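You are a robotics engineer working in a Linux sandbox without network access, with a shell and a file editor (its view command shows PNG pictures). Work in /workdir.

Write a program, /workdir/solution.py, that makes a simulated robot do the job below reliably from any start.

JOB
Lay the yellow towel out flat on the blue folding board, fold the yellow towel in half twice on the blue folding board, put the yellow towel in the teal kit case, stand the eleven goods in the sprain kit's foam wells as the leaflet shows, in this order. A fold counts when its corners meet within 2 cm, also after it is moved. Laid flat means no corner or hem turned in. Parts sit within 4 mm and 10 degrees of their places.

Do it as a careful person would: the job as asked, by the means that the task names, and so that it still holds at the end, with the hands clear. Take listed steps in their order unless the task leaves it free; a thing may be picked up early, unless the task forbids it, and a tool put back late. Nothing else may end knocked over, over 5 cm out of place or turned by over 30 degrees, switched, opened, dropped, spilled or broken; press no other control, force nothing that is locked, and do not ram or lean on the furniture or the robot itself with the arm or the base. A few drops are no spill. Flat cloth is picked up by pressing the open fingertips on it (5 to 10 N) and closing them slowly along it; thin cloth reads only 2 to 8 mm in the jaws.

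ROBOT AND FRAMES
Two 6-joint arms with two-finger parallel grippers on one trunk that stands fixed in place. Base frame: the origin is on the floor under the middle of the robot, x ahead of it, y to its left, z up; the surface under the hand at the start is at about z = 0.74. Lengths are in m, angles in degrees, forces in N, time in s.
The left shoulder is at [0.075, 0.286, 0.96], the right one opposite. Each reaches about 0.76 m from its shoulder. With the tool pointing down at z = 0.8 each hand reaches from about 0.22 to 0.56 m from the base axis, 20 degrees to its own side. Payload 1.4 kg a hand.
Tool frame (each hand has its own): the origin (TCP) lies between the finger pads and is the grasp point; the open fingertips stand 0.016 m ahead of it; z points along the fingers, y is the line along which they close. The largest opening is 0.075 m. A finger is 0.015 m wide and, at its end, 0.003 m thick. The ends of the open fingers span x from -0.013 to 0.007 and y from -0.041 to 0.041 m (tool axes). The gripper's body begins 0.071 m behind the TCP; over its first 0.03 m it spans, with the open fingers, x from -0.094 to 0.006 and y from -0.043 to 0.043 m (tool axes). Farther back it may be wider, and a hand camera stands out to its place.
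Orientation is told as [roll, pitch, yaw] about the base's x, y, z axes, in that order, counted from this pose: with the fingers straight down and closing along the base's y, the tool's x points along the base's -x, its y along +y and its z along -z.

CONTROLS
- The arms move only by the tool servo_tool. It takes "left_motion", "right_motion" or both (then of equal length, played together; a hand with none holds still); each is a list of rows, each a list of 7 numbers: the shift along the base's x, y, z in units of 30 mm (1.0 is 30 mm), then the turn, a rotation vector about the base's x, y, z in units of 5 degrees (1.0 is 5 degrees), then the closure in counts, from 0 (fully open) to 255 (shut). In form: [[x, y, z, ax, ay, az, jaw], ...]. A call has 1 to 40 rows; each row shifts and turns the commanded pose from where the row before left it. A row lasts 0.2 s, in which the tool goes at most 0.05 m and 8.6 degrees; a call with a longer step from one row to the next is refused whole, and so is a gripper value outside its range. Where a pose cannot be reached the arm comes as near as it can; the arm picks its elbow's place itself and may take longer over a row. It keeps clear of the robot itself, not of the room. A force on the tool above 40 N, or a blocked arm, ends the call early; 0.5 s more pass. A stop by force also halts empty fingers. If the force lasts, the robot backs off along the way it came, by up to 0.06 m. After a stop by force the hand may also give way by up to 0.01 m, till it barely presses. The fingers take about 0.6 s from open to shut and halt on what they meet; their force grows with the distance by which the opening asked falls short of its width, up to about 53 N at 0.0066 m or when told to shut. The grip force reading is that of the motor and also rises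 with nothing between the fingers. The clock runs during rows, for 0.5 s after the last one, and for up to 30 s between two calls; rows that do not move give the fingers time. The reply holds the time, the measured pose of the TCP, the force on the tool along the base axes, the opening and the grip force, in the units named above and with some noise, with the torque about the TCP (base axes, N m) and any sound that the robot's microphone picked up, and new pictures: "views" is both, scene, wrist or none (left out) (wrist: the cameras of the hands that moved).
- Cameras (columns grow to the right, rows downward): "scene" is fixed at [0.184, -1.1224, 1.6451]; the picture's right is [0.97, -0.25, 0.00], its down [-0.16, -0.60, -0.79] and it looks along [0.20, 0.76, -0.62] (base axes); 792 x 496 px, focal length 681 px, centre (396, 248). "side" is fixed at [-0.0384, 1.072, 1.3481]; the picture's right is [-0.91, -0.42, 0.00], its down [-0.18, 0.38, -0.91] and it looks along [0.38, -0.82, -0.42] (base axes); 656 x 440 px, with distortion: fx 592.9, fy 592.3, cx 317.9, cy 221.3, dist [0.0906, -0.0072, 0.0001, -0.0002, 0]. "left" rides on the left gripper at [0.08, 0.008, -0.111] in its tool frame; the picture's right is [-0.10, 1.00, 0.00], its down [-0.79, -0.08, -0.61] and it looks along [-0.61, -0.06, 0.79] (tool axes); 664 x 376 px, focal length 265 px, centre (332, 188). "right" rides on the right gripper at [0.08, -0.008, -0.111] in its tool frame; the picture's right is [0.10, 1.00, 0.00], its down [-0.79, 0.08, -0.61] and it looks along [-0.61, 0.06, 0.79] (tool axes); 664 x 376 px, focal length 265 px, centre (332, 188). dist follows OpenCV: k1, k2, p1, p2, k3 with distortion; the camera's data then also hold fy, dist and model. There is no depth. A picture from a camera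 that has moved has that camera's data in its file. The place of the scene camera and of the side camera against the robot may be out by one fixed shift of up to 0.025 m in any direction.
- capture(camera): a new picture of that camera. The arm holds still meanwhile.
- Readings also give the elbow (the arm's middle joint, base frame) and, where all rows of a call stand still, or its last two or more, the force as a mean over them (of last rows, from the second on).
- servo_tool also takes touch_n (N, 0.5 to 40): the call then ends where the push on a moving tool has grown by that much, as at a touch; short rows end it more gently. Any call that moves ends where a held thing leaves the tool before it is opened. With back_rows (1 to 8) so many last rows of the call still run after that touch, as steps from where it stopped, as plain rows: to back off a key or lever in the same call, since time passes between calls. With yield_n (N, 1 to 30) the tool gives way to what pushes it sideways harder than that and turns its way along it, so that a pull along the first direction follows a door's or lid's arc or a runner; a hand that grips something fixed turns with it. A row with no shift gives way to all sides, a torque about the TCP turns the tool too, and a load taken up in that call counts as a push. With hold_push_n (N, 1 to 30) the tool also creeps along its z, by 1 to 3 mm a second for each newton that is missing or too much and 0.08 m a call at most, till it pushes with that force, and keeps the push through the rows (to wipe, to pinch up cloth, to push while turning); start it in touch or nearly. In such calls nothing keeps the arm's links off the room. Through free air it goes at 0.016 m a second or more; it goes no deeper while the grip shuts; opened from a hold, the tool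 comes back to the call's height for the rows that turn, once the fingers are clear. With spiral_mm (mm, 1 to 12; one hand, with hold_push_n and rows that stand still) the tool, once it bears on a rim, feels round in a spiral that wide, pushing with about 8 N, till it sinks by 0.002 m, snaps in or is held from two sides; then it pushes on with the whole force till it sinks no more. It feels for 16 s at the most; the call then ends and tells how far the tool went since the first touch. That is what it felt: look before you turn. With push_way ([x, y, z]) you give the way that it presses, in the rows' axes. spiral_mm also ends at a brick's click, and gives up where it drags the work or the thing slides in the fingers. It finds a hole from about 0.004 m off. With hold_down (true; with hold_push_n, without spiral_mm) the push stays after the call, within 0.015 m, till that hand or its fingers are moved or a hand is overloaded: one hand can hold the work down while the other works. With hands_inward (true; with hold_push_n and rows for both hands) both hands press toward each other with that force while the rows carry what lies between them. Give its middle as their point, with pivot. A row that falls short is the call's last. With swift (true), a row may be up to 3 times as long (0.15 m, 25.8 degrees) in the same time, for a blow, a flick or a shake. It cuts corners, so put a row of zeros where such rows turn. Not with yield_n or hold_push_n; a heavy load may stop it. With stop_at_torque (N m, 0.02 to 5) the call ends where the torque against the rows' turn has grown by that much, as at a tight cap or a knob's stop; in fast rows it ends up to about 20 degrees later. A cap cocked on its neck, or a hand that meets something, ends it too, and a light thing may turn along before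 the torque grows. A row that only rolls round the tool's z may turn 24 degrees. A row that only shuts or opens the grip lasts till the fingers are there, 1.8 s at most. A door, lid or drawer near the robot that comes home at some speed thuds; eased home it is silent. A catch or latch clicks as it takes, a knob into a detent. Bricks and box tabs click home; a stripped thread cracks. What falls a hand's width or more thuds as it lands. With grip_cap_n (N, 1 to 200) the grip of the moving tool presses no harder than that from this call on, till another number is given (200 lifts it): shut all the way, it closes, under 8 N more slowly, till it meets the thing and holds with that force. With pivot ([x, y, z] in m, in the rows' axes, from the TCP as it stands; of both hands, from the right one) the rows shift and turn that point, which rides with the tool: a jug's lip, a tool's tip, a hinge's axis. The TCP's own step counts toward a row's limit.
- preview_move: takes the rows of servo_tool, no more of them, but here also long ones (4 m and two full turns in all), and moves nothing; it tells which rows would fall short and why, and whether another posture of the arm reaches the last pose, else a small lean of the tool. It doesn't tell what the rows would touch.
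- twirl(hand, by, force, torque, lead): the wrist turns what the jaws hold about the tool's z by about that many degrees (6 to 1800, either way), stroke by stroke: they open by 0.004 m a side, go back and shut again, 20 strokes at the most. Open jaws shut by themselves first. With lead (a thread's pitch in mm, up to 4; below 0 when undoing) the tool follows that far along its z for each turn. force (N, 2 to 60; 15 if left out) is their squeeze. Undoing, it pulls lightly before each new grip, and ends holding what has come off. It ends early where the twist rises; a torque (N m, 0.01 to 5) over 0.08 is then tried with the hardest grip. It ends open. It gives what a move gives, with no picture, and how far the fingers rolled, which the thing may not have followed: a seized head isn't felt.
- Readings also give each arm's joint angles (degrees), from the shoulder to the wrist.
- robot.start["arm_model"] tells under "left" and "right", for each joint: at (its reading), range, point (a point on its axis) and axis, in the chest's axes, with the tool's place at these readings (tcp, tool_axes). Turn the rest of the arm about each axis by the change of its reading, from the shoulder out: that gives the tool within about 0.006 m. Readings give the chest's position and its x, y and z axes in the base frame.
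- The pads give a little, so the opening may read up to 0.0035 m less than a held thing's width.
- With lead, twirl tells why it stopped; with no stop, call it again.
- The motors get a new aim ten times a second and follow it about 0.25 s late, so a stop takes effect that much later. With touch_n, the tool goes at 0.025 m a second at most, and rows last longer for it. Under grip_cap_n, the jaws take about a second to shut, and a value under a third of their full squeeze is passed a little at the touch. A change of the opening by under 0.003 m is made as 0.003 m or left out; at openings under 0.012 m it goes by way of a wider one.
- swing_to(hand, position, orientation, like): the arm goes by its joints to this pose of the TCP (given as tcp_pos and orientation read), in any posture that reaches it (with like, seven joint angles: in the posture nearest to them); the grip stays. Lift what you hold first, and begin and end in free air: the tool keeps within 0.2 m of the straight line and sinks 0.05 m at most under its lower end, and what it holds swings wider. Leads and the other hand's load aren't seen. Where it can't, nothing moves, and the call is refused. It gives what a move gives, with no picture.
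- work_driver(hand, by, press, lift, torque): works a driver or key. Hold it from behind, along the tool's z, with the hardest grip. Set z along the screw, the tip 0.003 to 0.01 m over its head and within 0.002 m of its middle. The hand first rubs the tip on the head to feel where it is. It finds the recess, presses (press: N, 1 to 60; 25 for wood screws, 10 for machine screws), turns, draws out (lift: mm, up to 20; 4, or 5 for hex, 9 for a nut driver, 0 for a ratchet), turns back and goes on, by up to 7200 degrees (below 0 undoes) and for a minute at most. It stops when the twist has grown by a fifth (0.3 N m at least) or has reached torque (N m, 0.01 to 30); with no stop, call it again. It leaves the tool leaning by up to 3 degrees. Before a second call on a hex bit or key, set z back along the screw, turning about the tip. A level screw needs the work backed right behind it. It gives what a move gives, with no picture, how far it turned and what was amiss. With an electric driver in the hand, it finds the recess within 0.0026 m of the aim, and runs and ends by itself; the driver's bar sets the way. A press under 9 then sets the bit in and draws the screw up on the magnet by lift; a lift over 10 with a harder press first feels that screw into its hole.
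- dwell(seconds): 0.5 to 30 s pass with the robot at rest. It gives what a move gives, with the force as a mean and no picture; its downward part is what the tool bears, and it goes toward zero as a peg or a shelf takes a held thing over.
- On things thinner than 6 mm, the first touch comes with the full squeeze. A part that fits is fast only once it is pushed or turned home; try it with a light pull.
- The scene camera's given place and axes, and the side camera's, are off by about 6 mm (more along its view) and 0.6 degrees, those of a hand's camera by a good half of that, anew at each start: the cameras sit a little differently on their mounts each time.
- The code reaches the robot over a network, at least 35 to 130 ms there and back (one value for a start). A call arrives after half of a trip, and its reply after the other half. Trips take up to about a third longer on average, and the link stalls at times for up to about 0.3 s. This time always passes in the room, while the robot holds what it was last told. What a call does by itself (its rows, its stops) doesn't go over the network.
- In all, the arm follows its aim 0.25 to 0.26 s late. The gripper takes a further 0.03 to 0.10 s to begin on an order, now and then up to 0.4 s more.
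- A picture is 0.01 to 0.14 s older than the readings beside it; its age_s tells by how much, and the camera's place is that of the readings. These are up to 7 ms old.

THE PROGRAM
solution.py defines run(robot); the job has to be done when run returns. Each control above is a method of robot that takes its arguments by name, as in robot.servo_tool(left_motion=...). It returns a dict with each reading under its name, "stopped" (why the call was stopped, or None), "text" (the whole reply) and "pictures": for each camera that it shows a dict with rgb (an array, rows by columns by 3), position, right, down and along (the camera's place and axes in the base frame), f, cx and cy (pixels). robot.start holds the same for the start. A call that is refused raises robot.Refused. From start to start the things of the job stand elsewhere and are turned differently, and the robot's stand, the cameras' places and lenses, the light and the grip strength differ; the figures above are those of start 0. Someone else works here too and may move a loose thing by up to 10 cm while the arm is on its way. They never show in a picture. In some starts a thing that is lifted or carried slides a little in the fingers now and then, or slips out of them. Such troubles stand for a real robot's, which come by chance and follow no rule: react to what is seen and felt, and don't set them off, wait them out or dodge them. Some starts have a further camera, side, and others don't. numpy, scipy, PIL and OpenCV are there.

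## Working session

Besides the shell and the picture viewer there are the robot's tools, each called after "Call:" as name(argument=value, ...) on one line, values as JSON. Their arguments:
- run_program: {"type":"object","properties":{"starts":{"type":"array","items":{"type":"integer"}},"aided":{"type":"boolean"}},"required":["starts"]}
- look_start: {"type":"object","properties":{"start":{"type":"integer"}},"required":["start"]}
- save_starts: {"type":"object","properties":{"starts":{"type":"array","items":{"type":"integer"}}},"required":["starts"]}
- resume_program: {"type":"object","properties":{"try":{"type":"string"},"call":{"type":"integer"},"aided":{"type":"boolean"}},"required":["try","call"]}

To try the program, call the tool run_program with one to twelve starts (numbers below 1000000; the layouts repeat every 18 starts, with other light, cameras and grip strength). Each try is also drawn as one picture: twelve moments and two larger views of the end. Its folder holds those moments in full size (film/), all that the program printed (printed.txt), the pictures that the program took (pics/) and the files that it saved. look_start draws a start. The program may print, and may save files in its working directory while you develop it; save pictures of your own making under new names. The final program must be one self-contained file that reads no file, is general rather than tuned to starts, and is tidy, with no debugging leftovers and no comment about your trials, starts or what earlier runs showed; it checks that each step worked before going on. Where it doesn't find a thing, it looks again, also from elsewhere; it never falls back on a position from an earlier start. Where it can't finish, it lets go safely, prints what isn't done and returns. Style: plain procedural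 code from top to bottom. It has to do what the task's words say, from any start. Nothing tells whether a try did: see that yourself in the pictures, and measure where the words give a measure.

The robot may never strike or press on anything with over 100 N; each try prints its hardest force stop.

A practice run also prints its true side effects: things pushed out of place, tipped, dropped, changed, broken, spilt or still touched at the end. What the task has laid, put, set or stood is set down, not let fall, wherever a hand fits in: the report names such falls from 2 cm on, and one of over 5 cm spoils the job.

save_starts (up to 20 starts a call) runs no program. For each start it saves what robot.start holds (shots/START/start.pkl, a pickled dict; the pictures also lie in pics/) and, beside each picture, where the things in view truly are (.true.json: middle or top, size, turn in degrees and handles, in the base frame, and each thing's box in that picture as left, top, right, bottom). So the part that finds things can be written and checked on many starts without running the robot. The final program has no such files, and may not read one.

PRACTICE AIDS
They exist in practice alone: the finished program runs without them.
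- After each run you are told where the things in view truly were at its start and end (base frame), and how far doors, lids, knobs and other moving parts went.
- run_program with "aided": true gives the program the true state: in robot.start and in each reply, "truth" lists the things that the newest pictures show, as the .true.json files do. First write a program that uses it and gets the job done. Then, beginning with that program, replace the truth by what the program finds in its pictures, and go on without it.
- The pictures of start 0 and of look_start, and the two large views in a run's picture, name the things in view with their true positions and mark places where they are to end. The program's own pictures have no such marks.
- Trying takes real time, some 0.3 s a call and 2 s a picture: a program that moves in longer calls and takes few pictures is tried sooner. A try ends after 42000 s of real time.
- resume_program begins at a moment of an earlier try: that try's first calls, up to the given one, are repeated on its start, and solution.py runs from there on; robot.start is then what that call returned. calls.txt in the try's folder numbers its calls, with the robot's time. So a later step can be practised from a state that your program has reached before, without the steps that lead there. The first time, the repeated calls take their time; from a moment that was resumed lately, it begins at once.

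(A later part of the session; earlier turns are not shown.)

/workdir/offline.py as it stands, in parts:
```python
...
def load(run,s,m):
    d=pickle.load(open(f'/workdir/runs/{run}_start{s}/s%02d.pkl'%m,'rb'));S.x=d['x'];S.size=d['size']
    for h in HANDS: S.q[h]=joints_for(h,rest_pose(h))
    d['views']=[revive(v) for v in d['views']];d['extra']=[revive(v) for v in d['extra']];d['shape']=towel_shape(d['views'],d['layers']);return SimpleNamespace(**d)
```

```bash
cd /workdir; cat src/g_goods.py
```

```text
# --------------------------------------------------------------------------------------- planning a grip
# A hold is the right tool's pose in a good's axes. A place is a foot and axes that a good is to have.

PAD = np.array([0.001, 0.0, 0.010])
GRIP_DEPTH = {"bandage": 0.016, "jar": 0.013, "can": 0.022, "roll": 0.005, "box": 0.017, "vial": 0.015}
HEADINGS, TILTS = np.arange(0, 360, 7.5) * DEG, np.arange(-60, 101, 2.5) * DEG
FINGER_GAP = 0.006


def distance_to(good, points):
    half = half_size(good.kind)
    local = (points - good.foot) @ good.axes - half * UP
    if good.kind == "box":
        return outside_box(local, half)
    return outside_box(stack(norm(local[..., :2]), local[..., 2]), half[1:])


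def finger_points(width):
    """Points all over the two fingers, in the tool's axes."""
    rings = FINGER.reshape(4, 4, 3)
    rings = np.vstack([np.linspace(a, b, count, endpoint=False) for a, b, count in zip(rings, rings[1:], (4, 3, 2))]
                      + [rings[3:]])
    backs = np.linspace(rings[:, 1], rings[:, 3], 5).reshape(-1, 3)
    points = np.vstack([rings[:, 0], backs]) + [0, width / 2, 0]
    return np.vstack([points, points * [1, -1, 1]])


def body_points():
    """Points on the underside of the right hand's body and round its camera, in the tool's axes."""
    palm = stack(*combinations(np.linspace(-0.094, 0.006, 6), np.linspace(-0.045, 0.045, 6), [-0.06]))
    back = stack(*combinations([-0.094, 0.006], np.linspace(-0.045, 0.045, 4), [-0.08, -0.1, -0.13, -0.16]))
    camera = S.mount["right"][0] + stack(*combinations(*[(-0.012, 0.012)] * 3))
    return np.vstack([palm, back, camera, S.mount["right"][0] - np.outer([0.03, 0.05], [1, 0, 0])])


def goods_gap(points, but):
    """The least distance from each set of points to all the goods but one."""
    near = [good for good in S.goods if good is not but and norm(points[..., :2] - good.foot[:2]).min() < 0.12]
    return np.min([np.full(points.shape[:-2], 0.05)] + [distance_to(good, points).min(-1) for good in near], 0)


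def ground_gap(points):
    return (points[..., 2] - ground_under(points)).min(-1)


def leaflet_line():
    """The leaflet stands beyond this x and leans away from the robot."""
    return S.x[BOARD][0] + BOARD_HALF[0] + 0.02


def crowding(gap, wanted):
    return np.where(gap > 0, 3 * np.maximum(1 - gap / wanted, 0) ** 2, np.inf)


def holds_on(kind, depth, short):
    """The holds on a good, some way below its top and short of its middle, for each tilt and each heading."""
    headings = np.arange(4) * np.pi / 2 if kind == "box" else HEADINGS
    axes = attitude(headings, TILTS[:, None])
    return (GOODS[kind][1] - depth) * UP - axes @ PAD - short * at_height(axes[..., 2], 0.0), axes


def width_of(kind, hold):
    """How wide a good is between the fingers."""
    return 2 * np.where((kind == "box") & (np.abs(hold[1][..., 0, 1]) > 0.7), BOX_HALF[0], GOODS[kind][0])


def pose_at(place, hold):
    return place.foot + turned(place.axes, hold[0]), place.axes @ hold[1]


def hold_costs(good, place, holds, gap):
    """What it costs to have holds on a good at places, with the fingers `gap` from its sides."""
    tcp, axes = pose_at(place, holds)
    axes = np.broadcast_to(axes, tcp.shape + (3,))
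    q, above = (joints_for("right", (tcp + rise * UP, axes)) for rise in (0, 0.08))
    cost = np.maximum(2 * strain_of("right", q), strain_of("right", above))
    cost += crowding(np.minimum(body_gap("right", q), body_gap("right", above)), 0.016) * 0.7
    widths = np.broadcast_to(width_of(good.kind, holds), cost.shape)
    farthest = max(leaflet_line(), place.foot[..., 0].max() + 0.03)
    for width in np.unique(widths):
        for part, air in ((finger_points(width + 2 * gap), 0.0), (body_points(), 0.007)):
            pick = np.isfinite(cost) & (widths == width)
            if pick.any():
                points = placed(part, (tcp[pick], axes[pick]))
                ahead = (farthest + 0.35 * (points[..., 2] - TABLE_Z) - points[..., 0]).min(-1)
                cost[pick] += crowding(goods_gap(points, good) - air, 0.009) + crowding(ahead, 0.006) / 3
                cost[pick] += crowding(ground_gap(points) - air + 0.005, air + 0.006) / 2
    sight = np.linspace(S.mount["right"][0], PAD + 0.02 * UP, 12)[2:-2]
    return cost + 0.7 * (goods_gap(placed(sight, (tcp, axes)), good) < 0.006)


def well_place(index):
    foot = at_height(from_frame(S.x[CASE], WELLS[index][1]), FLOOR_Z)
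    return SimpleNamespace(foot=foot, axes=rot_z(S.x[CASE][2]))


def entry(index, ways):
    """The places by which a good enters its well: leaning toward a way, low edge first, on to the wall, upright."""
    kind, well = WELLS[index][0], well_place(index)
    lean, bias = (16 if kind == "vial" else 12) * DEG, 0.004 if kind == "box" else 0.003
    dip = lean * norm(half_size(kind)[:2]) / np.sqrt(2) * (1.35 if kind == "box" else 1)
    way = rot_z(ways + S.x[CASE][2])
    stops = [(-bias, dip + 0.009, 1), (-bias, dip + 0.0025, 1), (-bias, -0.0015, 1), (0.002, -0.0045, 1),
             (0.003, -0.008, 0.35), (0.001, FLOOR_Z - FOAM_Z, 0)]
    return [SimpleNamespace(foot=at_height(well.foot, FOAM_Z + z) + along * way[..., 0],
                            axes=way @ rot_y(share * lean) @ rot_z(-ways)) for along, z, share in stops]


def entry_costs(good, index, holds):
    """The ways in which a good may lean into a well, and what each costs with each of some holds."""
    ways = (np.arange(4) + 0.5) * np.pi / 2 if good.kind == "box" else np.arange(8) * np.pi / 4
    place = entry(index, ways[:, None])[3]
    skin = placed(np.vstack([points for _, points, _ in surface(good.kind, 0.004)]), (place.foot, place.axes))
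    sideways = direction(ways) @ holds[1][:, :2, 1].T
    return ways, hold_costs(good, place, holds, 0) + crowding(goods_gap(skin, good), 0.004) - 0.5 * sideways ** 2 + 0.5


def free_spots(good):
    """The roomiest spots on the table at three distances that suit the right hand, and what each costs."""
    spots = at_height(level_grid((0.42, -0.35), (0.12, 0.18), 0.03).reshape(3, -1, 2), TABLE_Z)
    room = np.minimum(goods_gap(spots[..., None, :] + 0.01 * UP, good),
                      outside_box(to_frame(S.x[CASE], spots), CASE_HALF) - 0.02)
    costs = crowding(room - GOODS[good.kind][0], 0.025) + 30 * norm(spots[..., :2] - [0.38, -0.36]) ** 2
    return spots[range(3), costs.argmin(1)], costs.min(1)


def plan_move(good, index=None):
    """The cheapest way to move a good to a well or else to a free spot: its cost and the holds at both ends."""
    spots = [(resting(good.kind, spot[:2], 0, 0), cost) for spot, cost in zip(*free_spots(good))]
    if posture_of(good):
        spots += [(resting(good.kind, spots[0][0].foot[:2], side * 110 * DEG, posture_of(good)), 3) for side in (1, -1)]
    best = SimpleNamespace(cost=np.inf)
    for depth, short, extra in ((1, 0, 0), (0.45, 0, 1.5), (0.3, 0.009 if good.kind == "box" else 0.004, 4)):
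        if best.cost < extra:
            break
        holds = holds_on(good.kind, max(depth * GRIP_DEPTH[good.kind], 0.002), short)
        taking = hold_costs(good, good, holds, FINGER_GAP) + extra + 1 - good.match
        for tcp, axes in S.missed:
            alike = np.trace(axes.T @ good.axes @ holds[1], axis1=-2, axis2=-1) > 1 + 2 * np.cos(20 * DEG)
            taking += 0.8 * alike * (norm(pose_at(good, holds)[0] - tcp) < 0.03)
        taking += ((TILTS[:, None] - 12 * DEG) / (50 * DEG if index is None else 25 * DEG)) ** 2
        taking += 20 * (good.axes @ holds[1])[..., 2, 1] ** 2
        turns = np.arange(taking.shape[1])
        turns = np.abs(wrap(turns - turns[:, None], len(turns)))
        changes = np.where((good.kind == "box") & (turns % 2 == 1) & (index is not None), np.inf, 0.003 * turns)
        for place, cost in spots if index is None else [(well_place(index), 0)]:
            pairs = taking[:, :, None] + hold_costs(good, place, holds, 0.0025)[:, None] + changes + cost
            costs = pairs.min(1)
            pick = np.unravel_index(np.argsort(costs, None)[:80], costs.shape)
            costs = costs[pick]
            if index is not None:
                costs += entry_costs(good, index, (holds[0][pick], holds[1][pick]))[1].min(0)
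            if costs.min() < best.cost:
                tilt, last = np.array(pick)[:, costs.argmin()]
                first = pairs[tilt, :, last].argmin()
                take, leave = ((holds[0][tilt, i], holds[1][tilt, i]) for i in (first, first if index is None else last))
                best = SimpleNamespace(cost=costs.min(), good=good, index=index, take=take, leave=leave)
    return best


def plan_for(index):
    """The next move toward filling a well: straight there, or by way of a free spot where the grip is awkward."""
    loose = [good for good in S.goods if good.well is None]
    fitting = [good for good in loose if good.kind == WELLS[index][0]]
    best = min((plan_move(good, index) for good in fitting), key=lambda plan: plan.cost)
    neighbours = [good for good in loose if any(0 < norm(good.foot - other.foot) < 0.09 for other in fitting)]
    for goods, limit in ((fitting, 2.9), (neighbours, 99)):
        if best.cost > limit:
            plans = [plan_move(good) for good in goods if not good.shifted]
            best = min([best] + plans, key=lambda plan: plan.cost + 1.5 * (plan is not best))
    if not np.isfinite(best.cost):
        see_goods(look_from_above(at_height(patch(fitting[0].foot, 0.04), TABLE_Z + 0.03), S.looked_from, 0.88))
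        if len(S.looked_from) > 4:
            raise Stuck(f"there is no way to take the {WELLS[index][0]}")
        raise Missed("a good seems out of reach")
    return best


# ------------------------------------------------------------------------------------- handling the goods

def cross_over(pose, width):
    """Take the right hand to a pose: up, over all that stands in the way and clear of the leaflet, and down."""
    now, held = tool_pose("right"), S.held
    points = [finger_points(max(width, opening("right"))), body_points()]
    points = np.vstack(points + ([(outline_points(held.kind) - held.hold[0]) @ held.hold[1]] if held else []))
    turning = norm(vector_of(pose[1] @ now[1].T)) > 30 * DEG or norm(pose[0] - now[0]) > 0.05
    for height in np.arange(0, 0.25, 0.012) + min(now[0][2], pose[0][2]):
        ends = [(np.array([np.clip(0.21, x, x + 0.02), y, max(z, height)]), axes) for (x, y, z), axes in (now, pose)]
        inner = [(np.r_[np.clip(place[0], 0.23, leaflet_line() - 0.11), place[1:]], axes) for place, axes in ends]
        route = [ends[0], *(inner if turning else []), ends[1]]
        across = np.vstack([np.linspace(joints_for("right", a), joints_for("right", b),
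                                        3 * int(np.ceil(way_between("right", a, b) / 0.035)) + 1)[1:]
                            for a, b in zip(route, route[1:])] + [joints_for("right", ends[1])] * 3)
        swept = placed(points, real_pose("right", S.x[PART["right"]], across, S.play["right"], S.slack["right"]))
        if min(goods_gap(swept, held).min(), ground_gap(swept).min()) > 0.014:
            break
    rise = paths_through({"right": [ends[0]]}, 0.025)["right"]
    sink = [joints_for("right", blend(ends[1], pose, share))
            for share in shares_of(way_between("right", ends[1], pose), 0.025, True)]
    path = rise + list(across[2:-3:3]) + sink
    done = pursue({"right": path}, {"right": np.where(np.arange(len(path)) < len(rise), S.jaw["right"], width)})
    check_hold()
    return done


def check_hold():
    """Keep the held good's pose up to date with the hand, and notice when it has slipped out."""
    good = S.held
    if good:
        tcp, axes = tool_pose("right")
        good.axes = axes @ good.hold[1].T
        good.foot = tcp - good.axes @ good.hold[0]
        if opening("right") < 0.5 * width_of(good.kind, good.hold):
            S.held, S.search = None, tcp[:2]
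            forget(good)
            raise Missed("a good has slipped out")


def look_at_goods():
    """A picture by the right hand, with the seated goods following the case and the held one the hand."""
    check_hold()
    view = look("right")
    check_hold()
    for good in S.goods:
        if good.well is not None:
            vars(good).update(vars(well_place(good.well)))
    return view


def look_from_above(points, tried, lowest=0.92):
    pose = viewpoint("right", points, lowest, tried)
    tried.append(pose[0])
    cross_over(pose, OPEN)
    return look_at_goods()


def missing_kinds():
    known = [good.kind for good in S.goods]
    return [kind for kind in GOODS if known.count(kind) < [each for each, _ in WELLS].count(kind)]


def find_goods():
    """Look over the table from one place after another, beginning where one went missing, till all are known."""
    spots, tried, rounds = [], [], 0
    while missing_kinds():
        if not len(spots):
            if rounds == 3:
                raise Stuck("not to be found: " + ", ".join(missing_kinds()))
            spots = level_grid((0.48, -0.3 + 0.1 * rounds), (0.3, 0.26 + 0.16 * rounds), 0.04).reshape(-1, 2)
            spots, rounds = at_height(spots, TABLE_Z + 0.03), rounds + 1
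        middle = spots[norm(spots[:, :2] - S.search).argmin()]
        view = look_from_above(spots[norm(spots - middle) < 0.17], tried)
        see_goods(view, missing_kinds() if S.handled or rounds > 1 else ())
        seen = in_sight(view, project(view, spots)) & (norm(spots - view.pose[0]) < 0.45)
        spots = spots[~seen & (norm(spots - middle) > 0.05)]


def headroom(good):
    """How far the hand has to rise from its hold for the fingertips to clear a good."""
    return placed(outline_points(good.kind), (good.foot, good.axes))[:, 2].max() + 0.014


def take(plan):
    """Grip a good after a close look at it."""
    good, width = plan.good, float(width_of(plan.good.kind, plan.take))
    S.handled, S.search = True, good.foot[:2]
    for _ in range(2):
        pose = pose_at(good, plan.take)
        rise = headroom(good) - (pose[0] + pose[1] @ FINGERTIPS)[2]
        cross_over(shifted(pose, rise * UP), width + 2 * FINGER_GAP)
        see_goods(look_at_goods())
        if not any(each is good for each in S.goods):
            raise Missed("a good is not where it was")
        if norm(pose_at(good, plan.take)[0] + rise * UP - tool_pose("right")[0]) < 0.012:
            break
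    if not np.isfinite(hold_costs(good, good, (plan.take[0][None], plan.take[1][None]), FINGER_GAP - 0.002)).all():
        raise Missed("there is no room for the fingers")
    pose = pose_at(good, plan.take)
    pursue(paths_through({"right": [shifted(pose, (rise - 0.006) * UP)]}, 0.01))
    settle({"right": shifted(pose, (rise - 0.006) * UP)}, 0.003)
    if glide({"right": [pose]}, 0.01) and norm(tool_pose("right")[0] - pose[0]) < 0.008:
        work_jaws({"right": [0, 0]}, grip_cap_n=14 if good.kind == "box" else 18, free=False)
    if not -0.0055 < opening("right") - width < 0.004:
        work_jaws({"right": [width + 2 * FINGER_GAP] * 3}, free=False)
        pursue(paths_through({"right": [shifted(tool_pose("right"), rise * UP)]}, 0.012))
        S.missed.append(pose)
        forget(good)
        raise Missed("the fingers did not close on the good")
    off, across = good.axes.T @ (tool_pose("right")[0] - pose[0]), plan.take[1][:, 1]
    off = plan.leave[1] @ plan.take[1].T @ (off - across * (off @ across))
    good.hold, good.doubt, S.held = (plan.leave[0] + off, plan.leave[1]), 2.5 if stands(good) else 6, good
    check_hold()


def look_in_hand():
    """See how the held good really sits between the fingers."""
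    view, good = look_at_goods(), S.held
    tcp, axes = tool_pose("right")
    across, up = axes[:, 1], good.axes[:, 2]
    for doubt, turn in np.array([(good.doubt, 0.14), (11, 0.3)]) * (0.6 if good.kind == "roll" else 1):
        shifts = [0.0015 * doubt * up, 0.0011 * doubt * np.cross(across, up), 0.002 * across]
        seen = fit_good(good, [view], shifts, [turn * across], tcp + axes @ PAD)
        if seen.match > 0.42 and seen.shown > 0.25:
            good.hold, good.doubt = (seen.axes.T @ (tcp - seen.foot), seen.axes.T @ axes), 1
            break
    check_hold()
    return view


def release():
    """Press the held good home, open the fingers as far as there is room, and lift them off."""
    good, width = S.held, float(width_of(S.held.kind, S.held.hold))
    bear_down(["right"], 2)
    check_hold()
    gap = np.clip(goods_gap(placed(finger_points(width), tool_pose("right")), good) - 0.003, 0.0028, FINGER_GAP)
    work_jaws({"right": [width + 2 * gap] * 3}, free=False)
    S.held = None
    pursue(paths_through({"right": [shifted(tool_pose("right"), (headroom(good) - tip_of("right")[2]) * UP)]}, 0.01))


def set_down():
    """Stand the held good on a free spot, or lay it there with its top toward the robot if the hold allows no more."""
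    good = S.held
    spots, costs = free_spots(good)
    turns = rot_z(HEADINGS) @ np.array([np.eye(3), good.axes])[:, None, None]
    feet = spots[:, None] - (outline_points(good.kind) @ turns[..., 2, :, None]).min(-2) * UP
    costs = costs[:, None] + hold_costs(good, SimpleNamespace(foot=feet, axes=turns), good.hold, FINGER_GAP)
    costs = np.minimum(costs, 99) + 20 * (1 - turns[..., 2, 2]) + 4 * turns[..., 0, 2]
    askew, spot, heading = np.unravel_index(costs.argmin(), costs.shape)
    place = SimpleNamespace(foot=feet[askew, spot, heading], axes=turns[askew, 0, heading])
    cross_over(shifted(pose_at(place, good.hold), 0.016 * UP), 0)
    look_in_hand()
    glide({"right": [shifted(pose_at(place, good.hold), -0.002 * UP)]}, 0.005, free=False)
    release()
    lying, S.search = posture_of(good), middle_of(good)[:2]
    place = resting(good.kind, S.search, heading_of(good.axes[:, 2 if lying else 0]), lying)
    vars(good).update(vars(place), shifted=not lying)
    see_goods(look_at_goods())


def shows_case(view):
    """Whether a picture has the case, or the goods in it, where they are thought to be."""
    looks = [agreement(good, view) for good in S.goods if good.well is not None]
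    return view.case_seen or any(shown > 0.3 and match > 0.35 for shown, match in looks)


def has_entered(good, index):
    """Whether the whole foot of the held good is down in a well."""
    rim = placed(outline_points(good.kind), (good.foot, good.axes))[:16]
    return rim[:, 2].max() < FOAM_Z - 0.004 and norm((good.foot - well_place(index).foot)[:2]) < 0.006


def seat(index):
    """Lower the held good into a well, trying other ways of leaning it until it is seen to be in."""
    good, failures = S.held, 0
    for _ in range(6):
        ways, costs = entry_costs(good, index, (good.hold[0][None], good.hold[1][None]))
        choice = (costs[:, 0] + failures).argmin()
        if not np.isfinite(costs[choice, 0]):
            break
        cross_over(pose_at(entry(index, ways[choice])[0], good.hold), 0)
        if not shows_case(look_in_hand()):
            cross_over((at_height(tool_pose("right")[0], 0.94), tool_pose("right")[1]), 0)
            find_case("right")
            continue
        stops = [pose_at(place, good.hold) for place in entry(index, ways[choice])]
        if norm(stops[0][0] - tool_pose("right")[0]) > 0.015:
            continue
        glide({"right": stops[1:2]}, 0.006)
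        settle({"right": stops[1]}, 0.002)
        glide({"right": stops[2:]}, 0.005, free=False)
        look_in_hand()
        if has_entered(good, index):
            home = shifted(tool_pose("right"), min(FLOOR_Z - good.foot[2], 0) * UP)
            glide({"right": [home if stands(good) else pose_at(well_place(index), good.hold)]}, 0.005, free=False)
            release()
            vars(good).update(vars(well_place(index)), well=index)
            return S.filled.add(index)
        failures = failures + 0.7 * (np.arange(len(ways)) == choice)
        pursue(paths_through({"right": [shifted(tool_pose("right"), 0.016 * UP)]}, 0.006), free=False)
    raise Missed("a good does not go into its well")


def sits_well(good, views):
    """Whether pictures show a good upright and down in its well."""
    seen = fit_good(good, views, np.eye(3) * 0.002, np.eye(3)[:2] * 0.1, good.foot + 0.01 * UP)
    off, sight = 2 * (middle_of(seen) - middle_of(good)) + good.foot - seen.foot, unit(good.foot - views[-1].pose[0])
    leeway = 1.3 if len(views) > 1 else 1
    return (seen.shown > 0.3 and seen.match > 0.36 / leeway and abs(seen.foot[2] - FLOOR_Z) < 0.0042 * leeway
            and seen.axes[2, 2] > np.cos((12 if good.kind == "roll" else 8) * DEG * leeway)
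            and norm(off - sight * (off @ sight)) < 0.0048 * leeway)


def check_seated(good, view):
    """Make sure that a good sits in its well, looking from elsewhere if in doubt; if not, it counts as loose again."""
    views, tried = [view], []
    for _ in range(3):
        if sits_well(good, views):
            return
        tried += list(tool_pose("right")[0] + np.vstack([np.eye(3), -np.eye(3)]) * 0.04)
        views.append(look_from_above(at_height(patch(good.foot, 0.06), FOAM_Z + 0.02), tried, 0.88))
    if not sits_well(good, views[1:]):
        seen = fit_good(good, views, np.eye(3) * 0.007, np.eye(3)[:2] * 0.3)
        S.filled.remove(good.well)
        vars(good).update(vars(seen), well=None, shifted=False, distance=0.0)
        if seen.match < 0.4:
            S.search = good.foot[:2]
            forget(good)


def stand_goods():
    """Fill the wells in the leaflet's order, and look at them all once more at the end."""
    S.search, S.handled, S.missed, S.looked_from = np.array([0.4, -0.3]), False, [], []
    park("left")
    find_case("right")
    for _ in range(4 * len(WELLS)):
        try:
            if S.held:
                set_down()
            find_goods()
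            if len(S.filled) < len(WELLS):
                plan = plan_for(min(set(range(len(WELLS))) - S.filled))
                take(plan)
                if plan.index is not None:
                    seat(plan.index)
                    check_seated(plan.good, look_at_goods())
            else:
                view = look_from_above(at_height(from_frame(S.x[CASE], patch((0.1, 0), (0.06, 0.11))), FOAM_Z), [])
                for good in [good for good in S.goods if good.well is not None]:
                    check_seated(good, view)
                if len(S.filled) == len(WELLS):
                    return
        except Missed:
            continue
    raise Stuck("the goods do not come to stand in their wells")
```

```bash
cd /workdir; cat > tmp/q9.py <<'EOF'
import pickle,numpy as np
R=[r for r in pickle.load(open('/workdir/tmp/q7.pkl','rb')) if 'B' in r]
X=[];Y=[]
for r in R:
    A,B=r['A'].astype(float),r['B'].astype(float)
    if (r['run'],r['s'],r['m']) in (('027','40','21'),('026','23','18')): A=A[[0,1,3,2]];B=B[[0,1,3,2]]
    d=(A[0]-A[3])[:2];yaw=np.arctan2(d[1],d[0])-np.pi/2;M=np.array([[np.cos(yaw),np.sin(yaw)],[-np.sin(yaw),np.cos(yaw)]])
    A=A[:,:2]@M.T;B=B[:,:2]@M.T
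    y=(B[2]-B[3])[1]
    if y>40: continue
    X.append([1,(A[1]-A[0])[1],(A[2]-A[3])[1],(A[2]-A[3])[0],r['run']=='027']);Y.append(y)
    print(r['run'],r['s'],r['m'],'FLy %3.0f FRy %3.0f FRx %3.0f'%tuple(X[-1][1:4]),'len0 %.0f len1 %.0f'%((A[0]-A[3])[1],(A[1]-A[2])[1]),'-> 23y %3.0f 10y %3.0f'%(y,(B[1]-B[0])[1]),'z',r['B'][:,2])
X=np.array(X,float);Y=np.array(Y)
for cols in ([0,1],[0,2],[0,1,2],[0,1,2,3],[0,1,2,3,4],[0,2,4]):
    c=np.linalg.lstsq(X[:,cols],Y,rcond=None)[0];print(cols,c.round(2),(Y-X[:,cols]@c).std().round(2))
EOF
python3 tmp/q9.py
```

```text
026 12 14 FLy   3 FRy   4 FRx   8 len0 297 len1 296 -> 23y  13 10y   3 z [ 3  8 23 22]
026 14 8 FLy   7 FRy  18 FRx  19 len0 275 len1 264 -> 23y   8 10y  10 z [ 3 13 19 29]
026 15 15 FLy   4 FRy   7 FRx  11 len0 296 len1 294 -> 23y  13 10y   4 z [ 3 10 19 22]
026 16 8 FLy   5 FRy  13 FRx  21 len0 278 len1 270 -> 23y  11 10y   7 z [ 3  7 12 18]
026 17 8 FLy   5 FRy   7 FRx  17 len0 277 len1 274 -> 23y  19 10y   5 z [ 3  3 12 36]
026 19 6 FLy   3 FRy   7 FRx  17 len0 298 len1 294 -> 23y  12 10y   4 z [ 3 10 20 21]
026 23 18 FLy   7 FRy  17 FRx   7 len0 295 len1 285 -> 23y   6 10y   8 z [ 3 11 25 21]
026 24 11 FLy   8 FRy   9 FRx  17 len0 274 len1 273 -> 23y  15 10y   7 z [ 5 11 18 22]
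026 27 8 FLy   6 FRy  13 FRx  13 len0 278 len1 271 -> 23y  16 10y   6 z [ 4  9 19 27]
026 28 15 FLy  10 FRy  10 FRx  12 len0 295 len1 295 -> 23y   9 10y   9 z [ 3  8 18 21]
026 29 5 FLy   5 FRy  12 FRx  13 len0 278 len1 271 -> 23y  12 10y   7 z [ 3 16 22 26]
026 31 5 FLy   6 FRy  13 FRx  13 len0 277 len1 270 -> 23y  -1 10y   7 z [ 3 14 19 27]
027 36 6 FLy   3 FRy   8 FRx  -2 len0 277 len1 271 -> 23y  20 10y   2 z [ 3  9 18 27]
027 36 12 FLy  -5 FRy   5 FRx  -1 len0 276 len1 266 -> 23y  18 10y  -5 z [ 3  9 14 20]
027 36 26 FLy   1 FRy   2 FRx   1 len0 295 len1 294 -> 23y  14 10y   2 z [ 8 12 24 27]
027 37 5 FLy   2 FRy  12 FRx  -2 len0 279 len1 269 -> 23y  14 10y   2 z [ 3 15 19 21]
027 37 14 FLy  -1 FRy   6 FRx   7 len0 278 len1 271 -> 23y  15 10y   0 z [ 4  7 19 22]
027 38 6 FLy   1 FRy   5 FRx  12 len0 276 len1 272 -> 23y  16 10y  -0 z [ 4  3 16 21]
027 38 11 FLy   4 FRy   9 FRx  -4 len0 298 len1 293 -> 23y  15 10y   5 z [ 3 10 13 25]
027 38 17 FLy   2 FRy  10 FRx   7 len0 273 len1 264 -> 23y  15 10y   3 z [ 3  7 20 22]
027 39 5 FLy   3 FRy  10 FRx  -3 len0 277 len1 270 -> 23y  15 10y   5 z [ 3 11 18 25]
027 39 14 FLy   9 FRy  11 FRx   8 len0 297 len1 295 -> 23y  19 10y   9 z [ 3 11 17 30]
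027 39 23 FLy   6 FRy  11 FRx   3 len0 295 len1 290 -> 23y  13 10y   5 z [ 3  9 20 25]
027 40 12 FLy   7 FRy  11 FRx  10 len0 298 len1 295 -> 23y  11 10y   6 z [ 3  8 20 22]
027 40 21 FLy   3 FRy  19 FRx  21 len0 277 len1 262 -> 23y   1 10y   4 z [ 3 10 21 17]
027 41 6 FLy   8 FRy   5 FRx  -1 len0 272 len1 275 -> 23y  18 10y   7 z [ 6 10 19 26]
027 41 20 FLy   4 FRy  11 FRx   0 len0 298 len1 291 -> 23y  21 10y   5 z [ 3 11 20 28]
027 41 28 FLy   2 FRy  10 FRx  -3 len0 297 len1 289 -> 23y  13 10y   2 z [ 3 10 17 23]
027 42 18 FLy   3 FRy   9 FRx  17 len0 276 len1 270 -> 23y  14 10y   4 z [ 3  9 21 23]
027 43 7 FLy   4 FRy   9 FRx   1 len0 297 len1 292 -> 23y  16 10y   5 z [ 3 19 18 25]
027 43 21 FLy   9 FRy   9 FRx   0 len0 297 len1 296 -> 23y  24 10y   6 z [ 5 11 18 26]
027 44 20 FLy   0 FRy  -2 FRx   2 len0 273 len1 275 -> 23y  16 10y   1 z [ 3  9 20 21]
027 45 15 FLy  -0 FRy   5 FRx  -6 len0 277 len1 272 -> 23y  18 10y  -0 z [ 4 10 19 23]
027 45 30 FLy   7 FRy  10 FRx   3 len0 297 len1 295 -> 23y  15 10y   7 z [ 3  8 16 22]
027 46 8 FLy   3 FRy   6 FRx  -1 len0 277 len1 274 -> 23y  15 10y   3 z [ 3  9 22 22]
027 46 15 FLy   6 FRy  10 FRx  14 len0 298 len1 294 -> 23y  11 10y   6 z [ 3  8 21 22]
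[0, 1] [14.92 -0.24] 4.89
[0, 2] [19.78 -0.64] 4.17
[0, 1, 2] [19.59  0.22 -0.72] 4.13
[0, 1, 2, 3] [19.43  0.31 -0.56 -0.24] 3.76
[0, 1, 2, 3, 4] [17.61  0.37 -0.57 -0.18  1.86] 3.7
[0, 2, 4] [17.   -0.54  2.88] 3.97
```

```bash
cd /workdir; cat > tmp/q10.py <<'EOF'
import pickle,numpy as np,cv2,sys
ims=[]
for s,h in ((36,3),(36,6),(41,7),(43,8),(40,3),(40,7),(41,10),(39,7),(45,3)):
    d=pickle.load(open(f'/workdir/runs/027_start{s}/h{h:02d}.pkl','rb'));im=d['view']['rgb'][...,::-1].copy()
    cv2.putText(im,f'{s} h{h}',(10,25),0,.8,(0,0,255),2);ims.append(im)
cv2.imwrite('/workdir/tmp/a.png',np.vstack([np.hstack(ims[i:i+3]) for i in (0,3,6)]))
EOF
python3 tmp/q10.py
```

```text
(no output)
```

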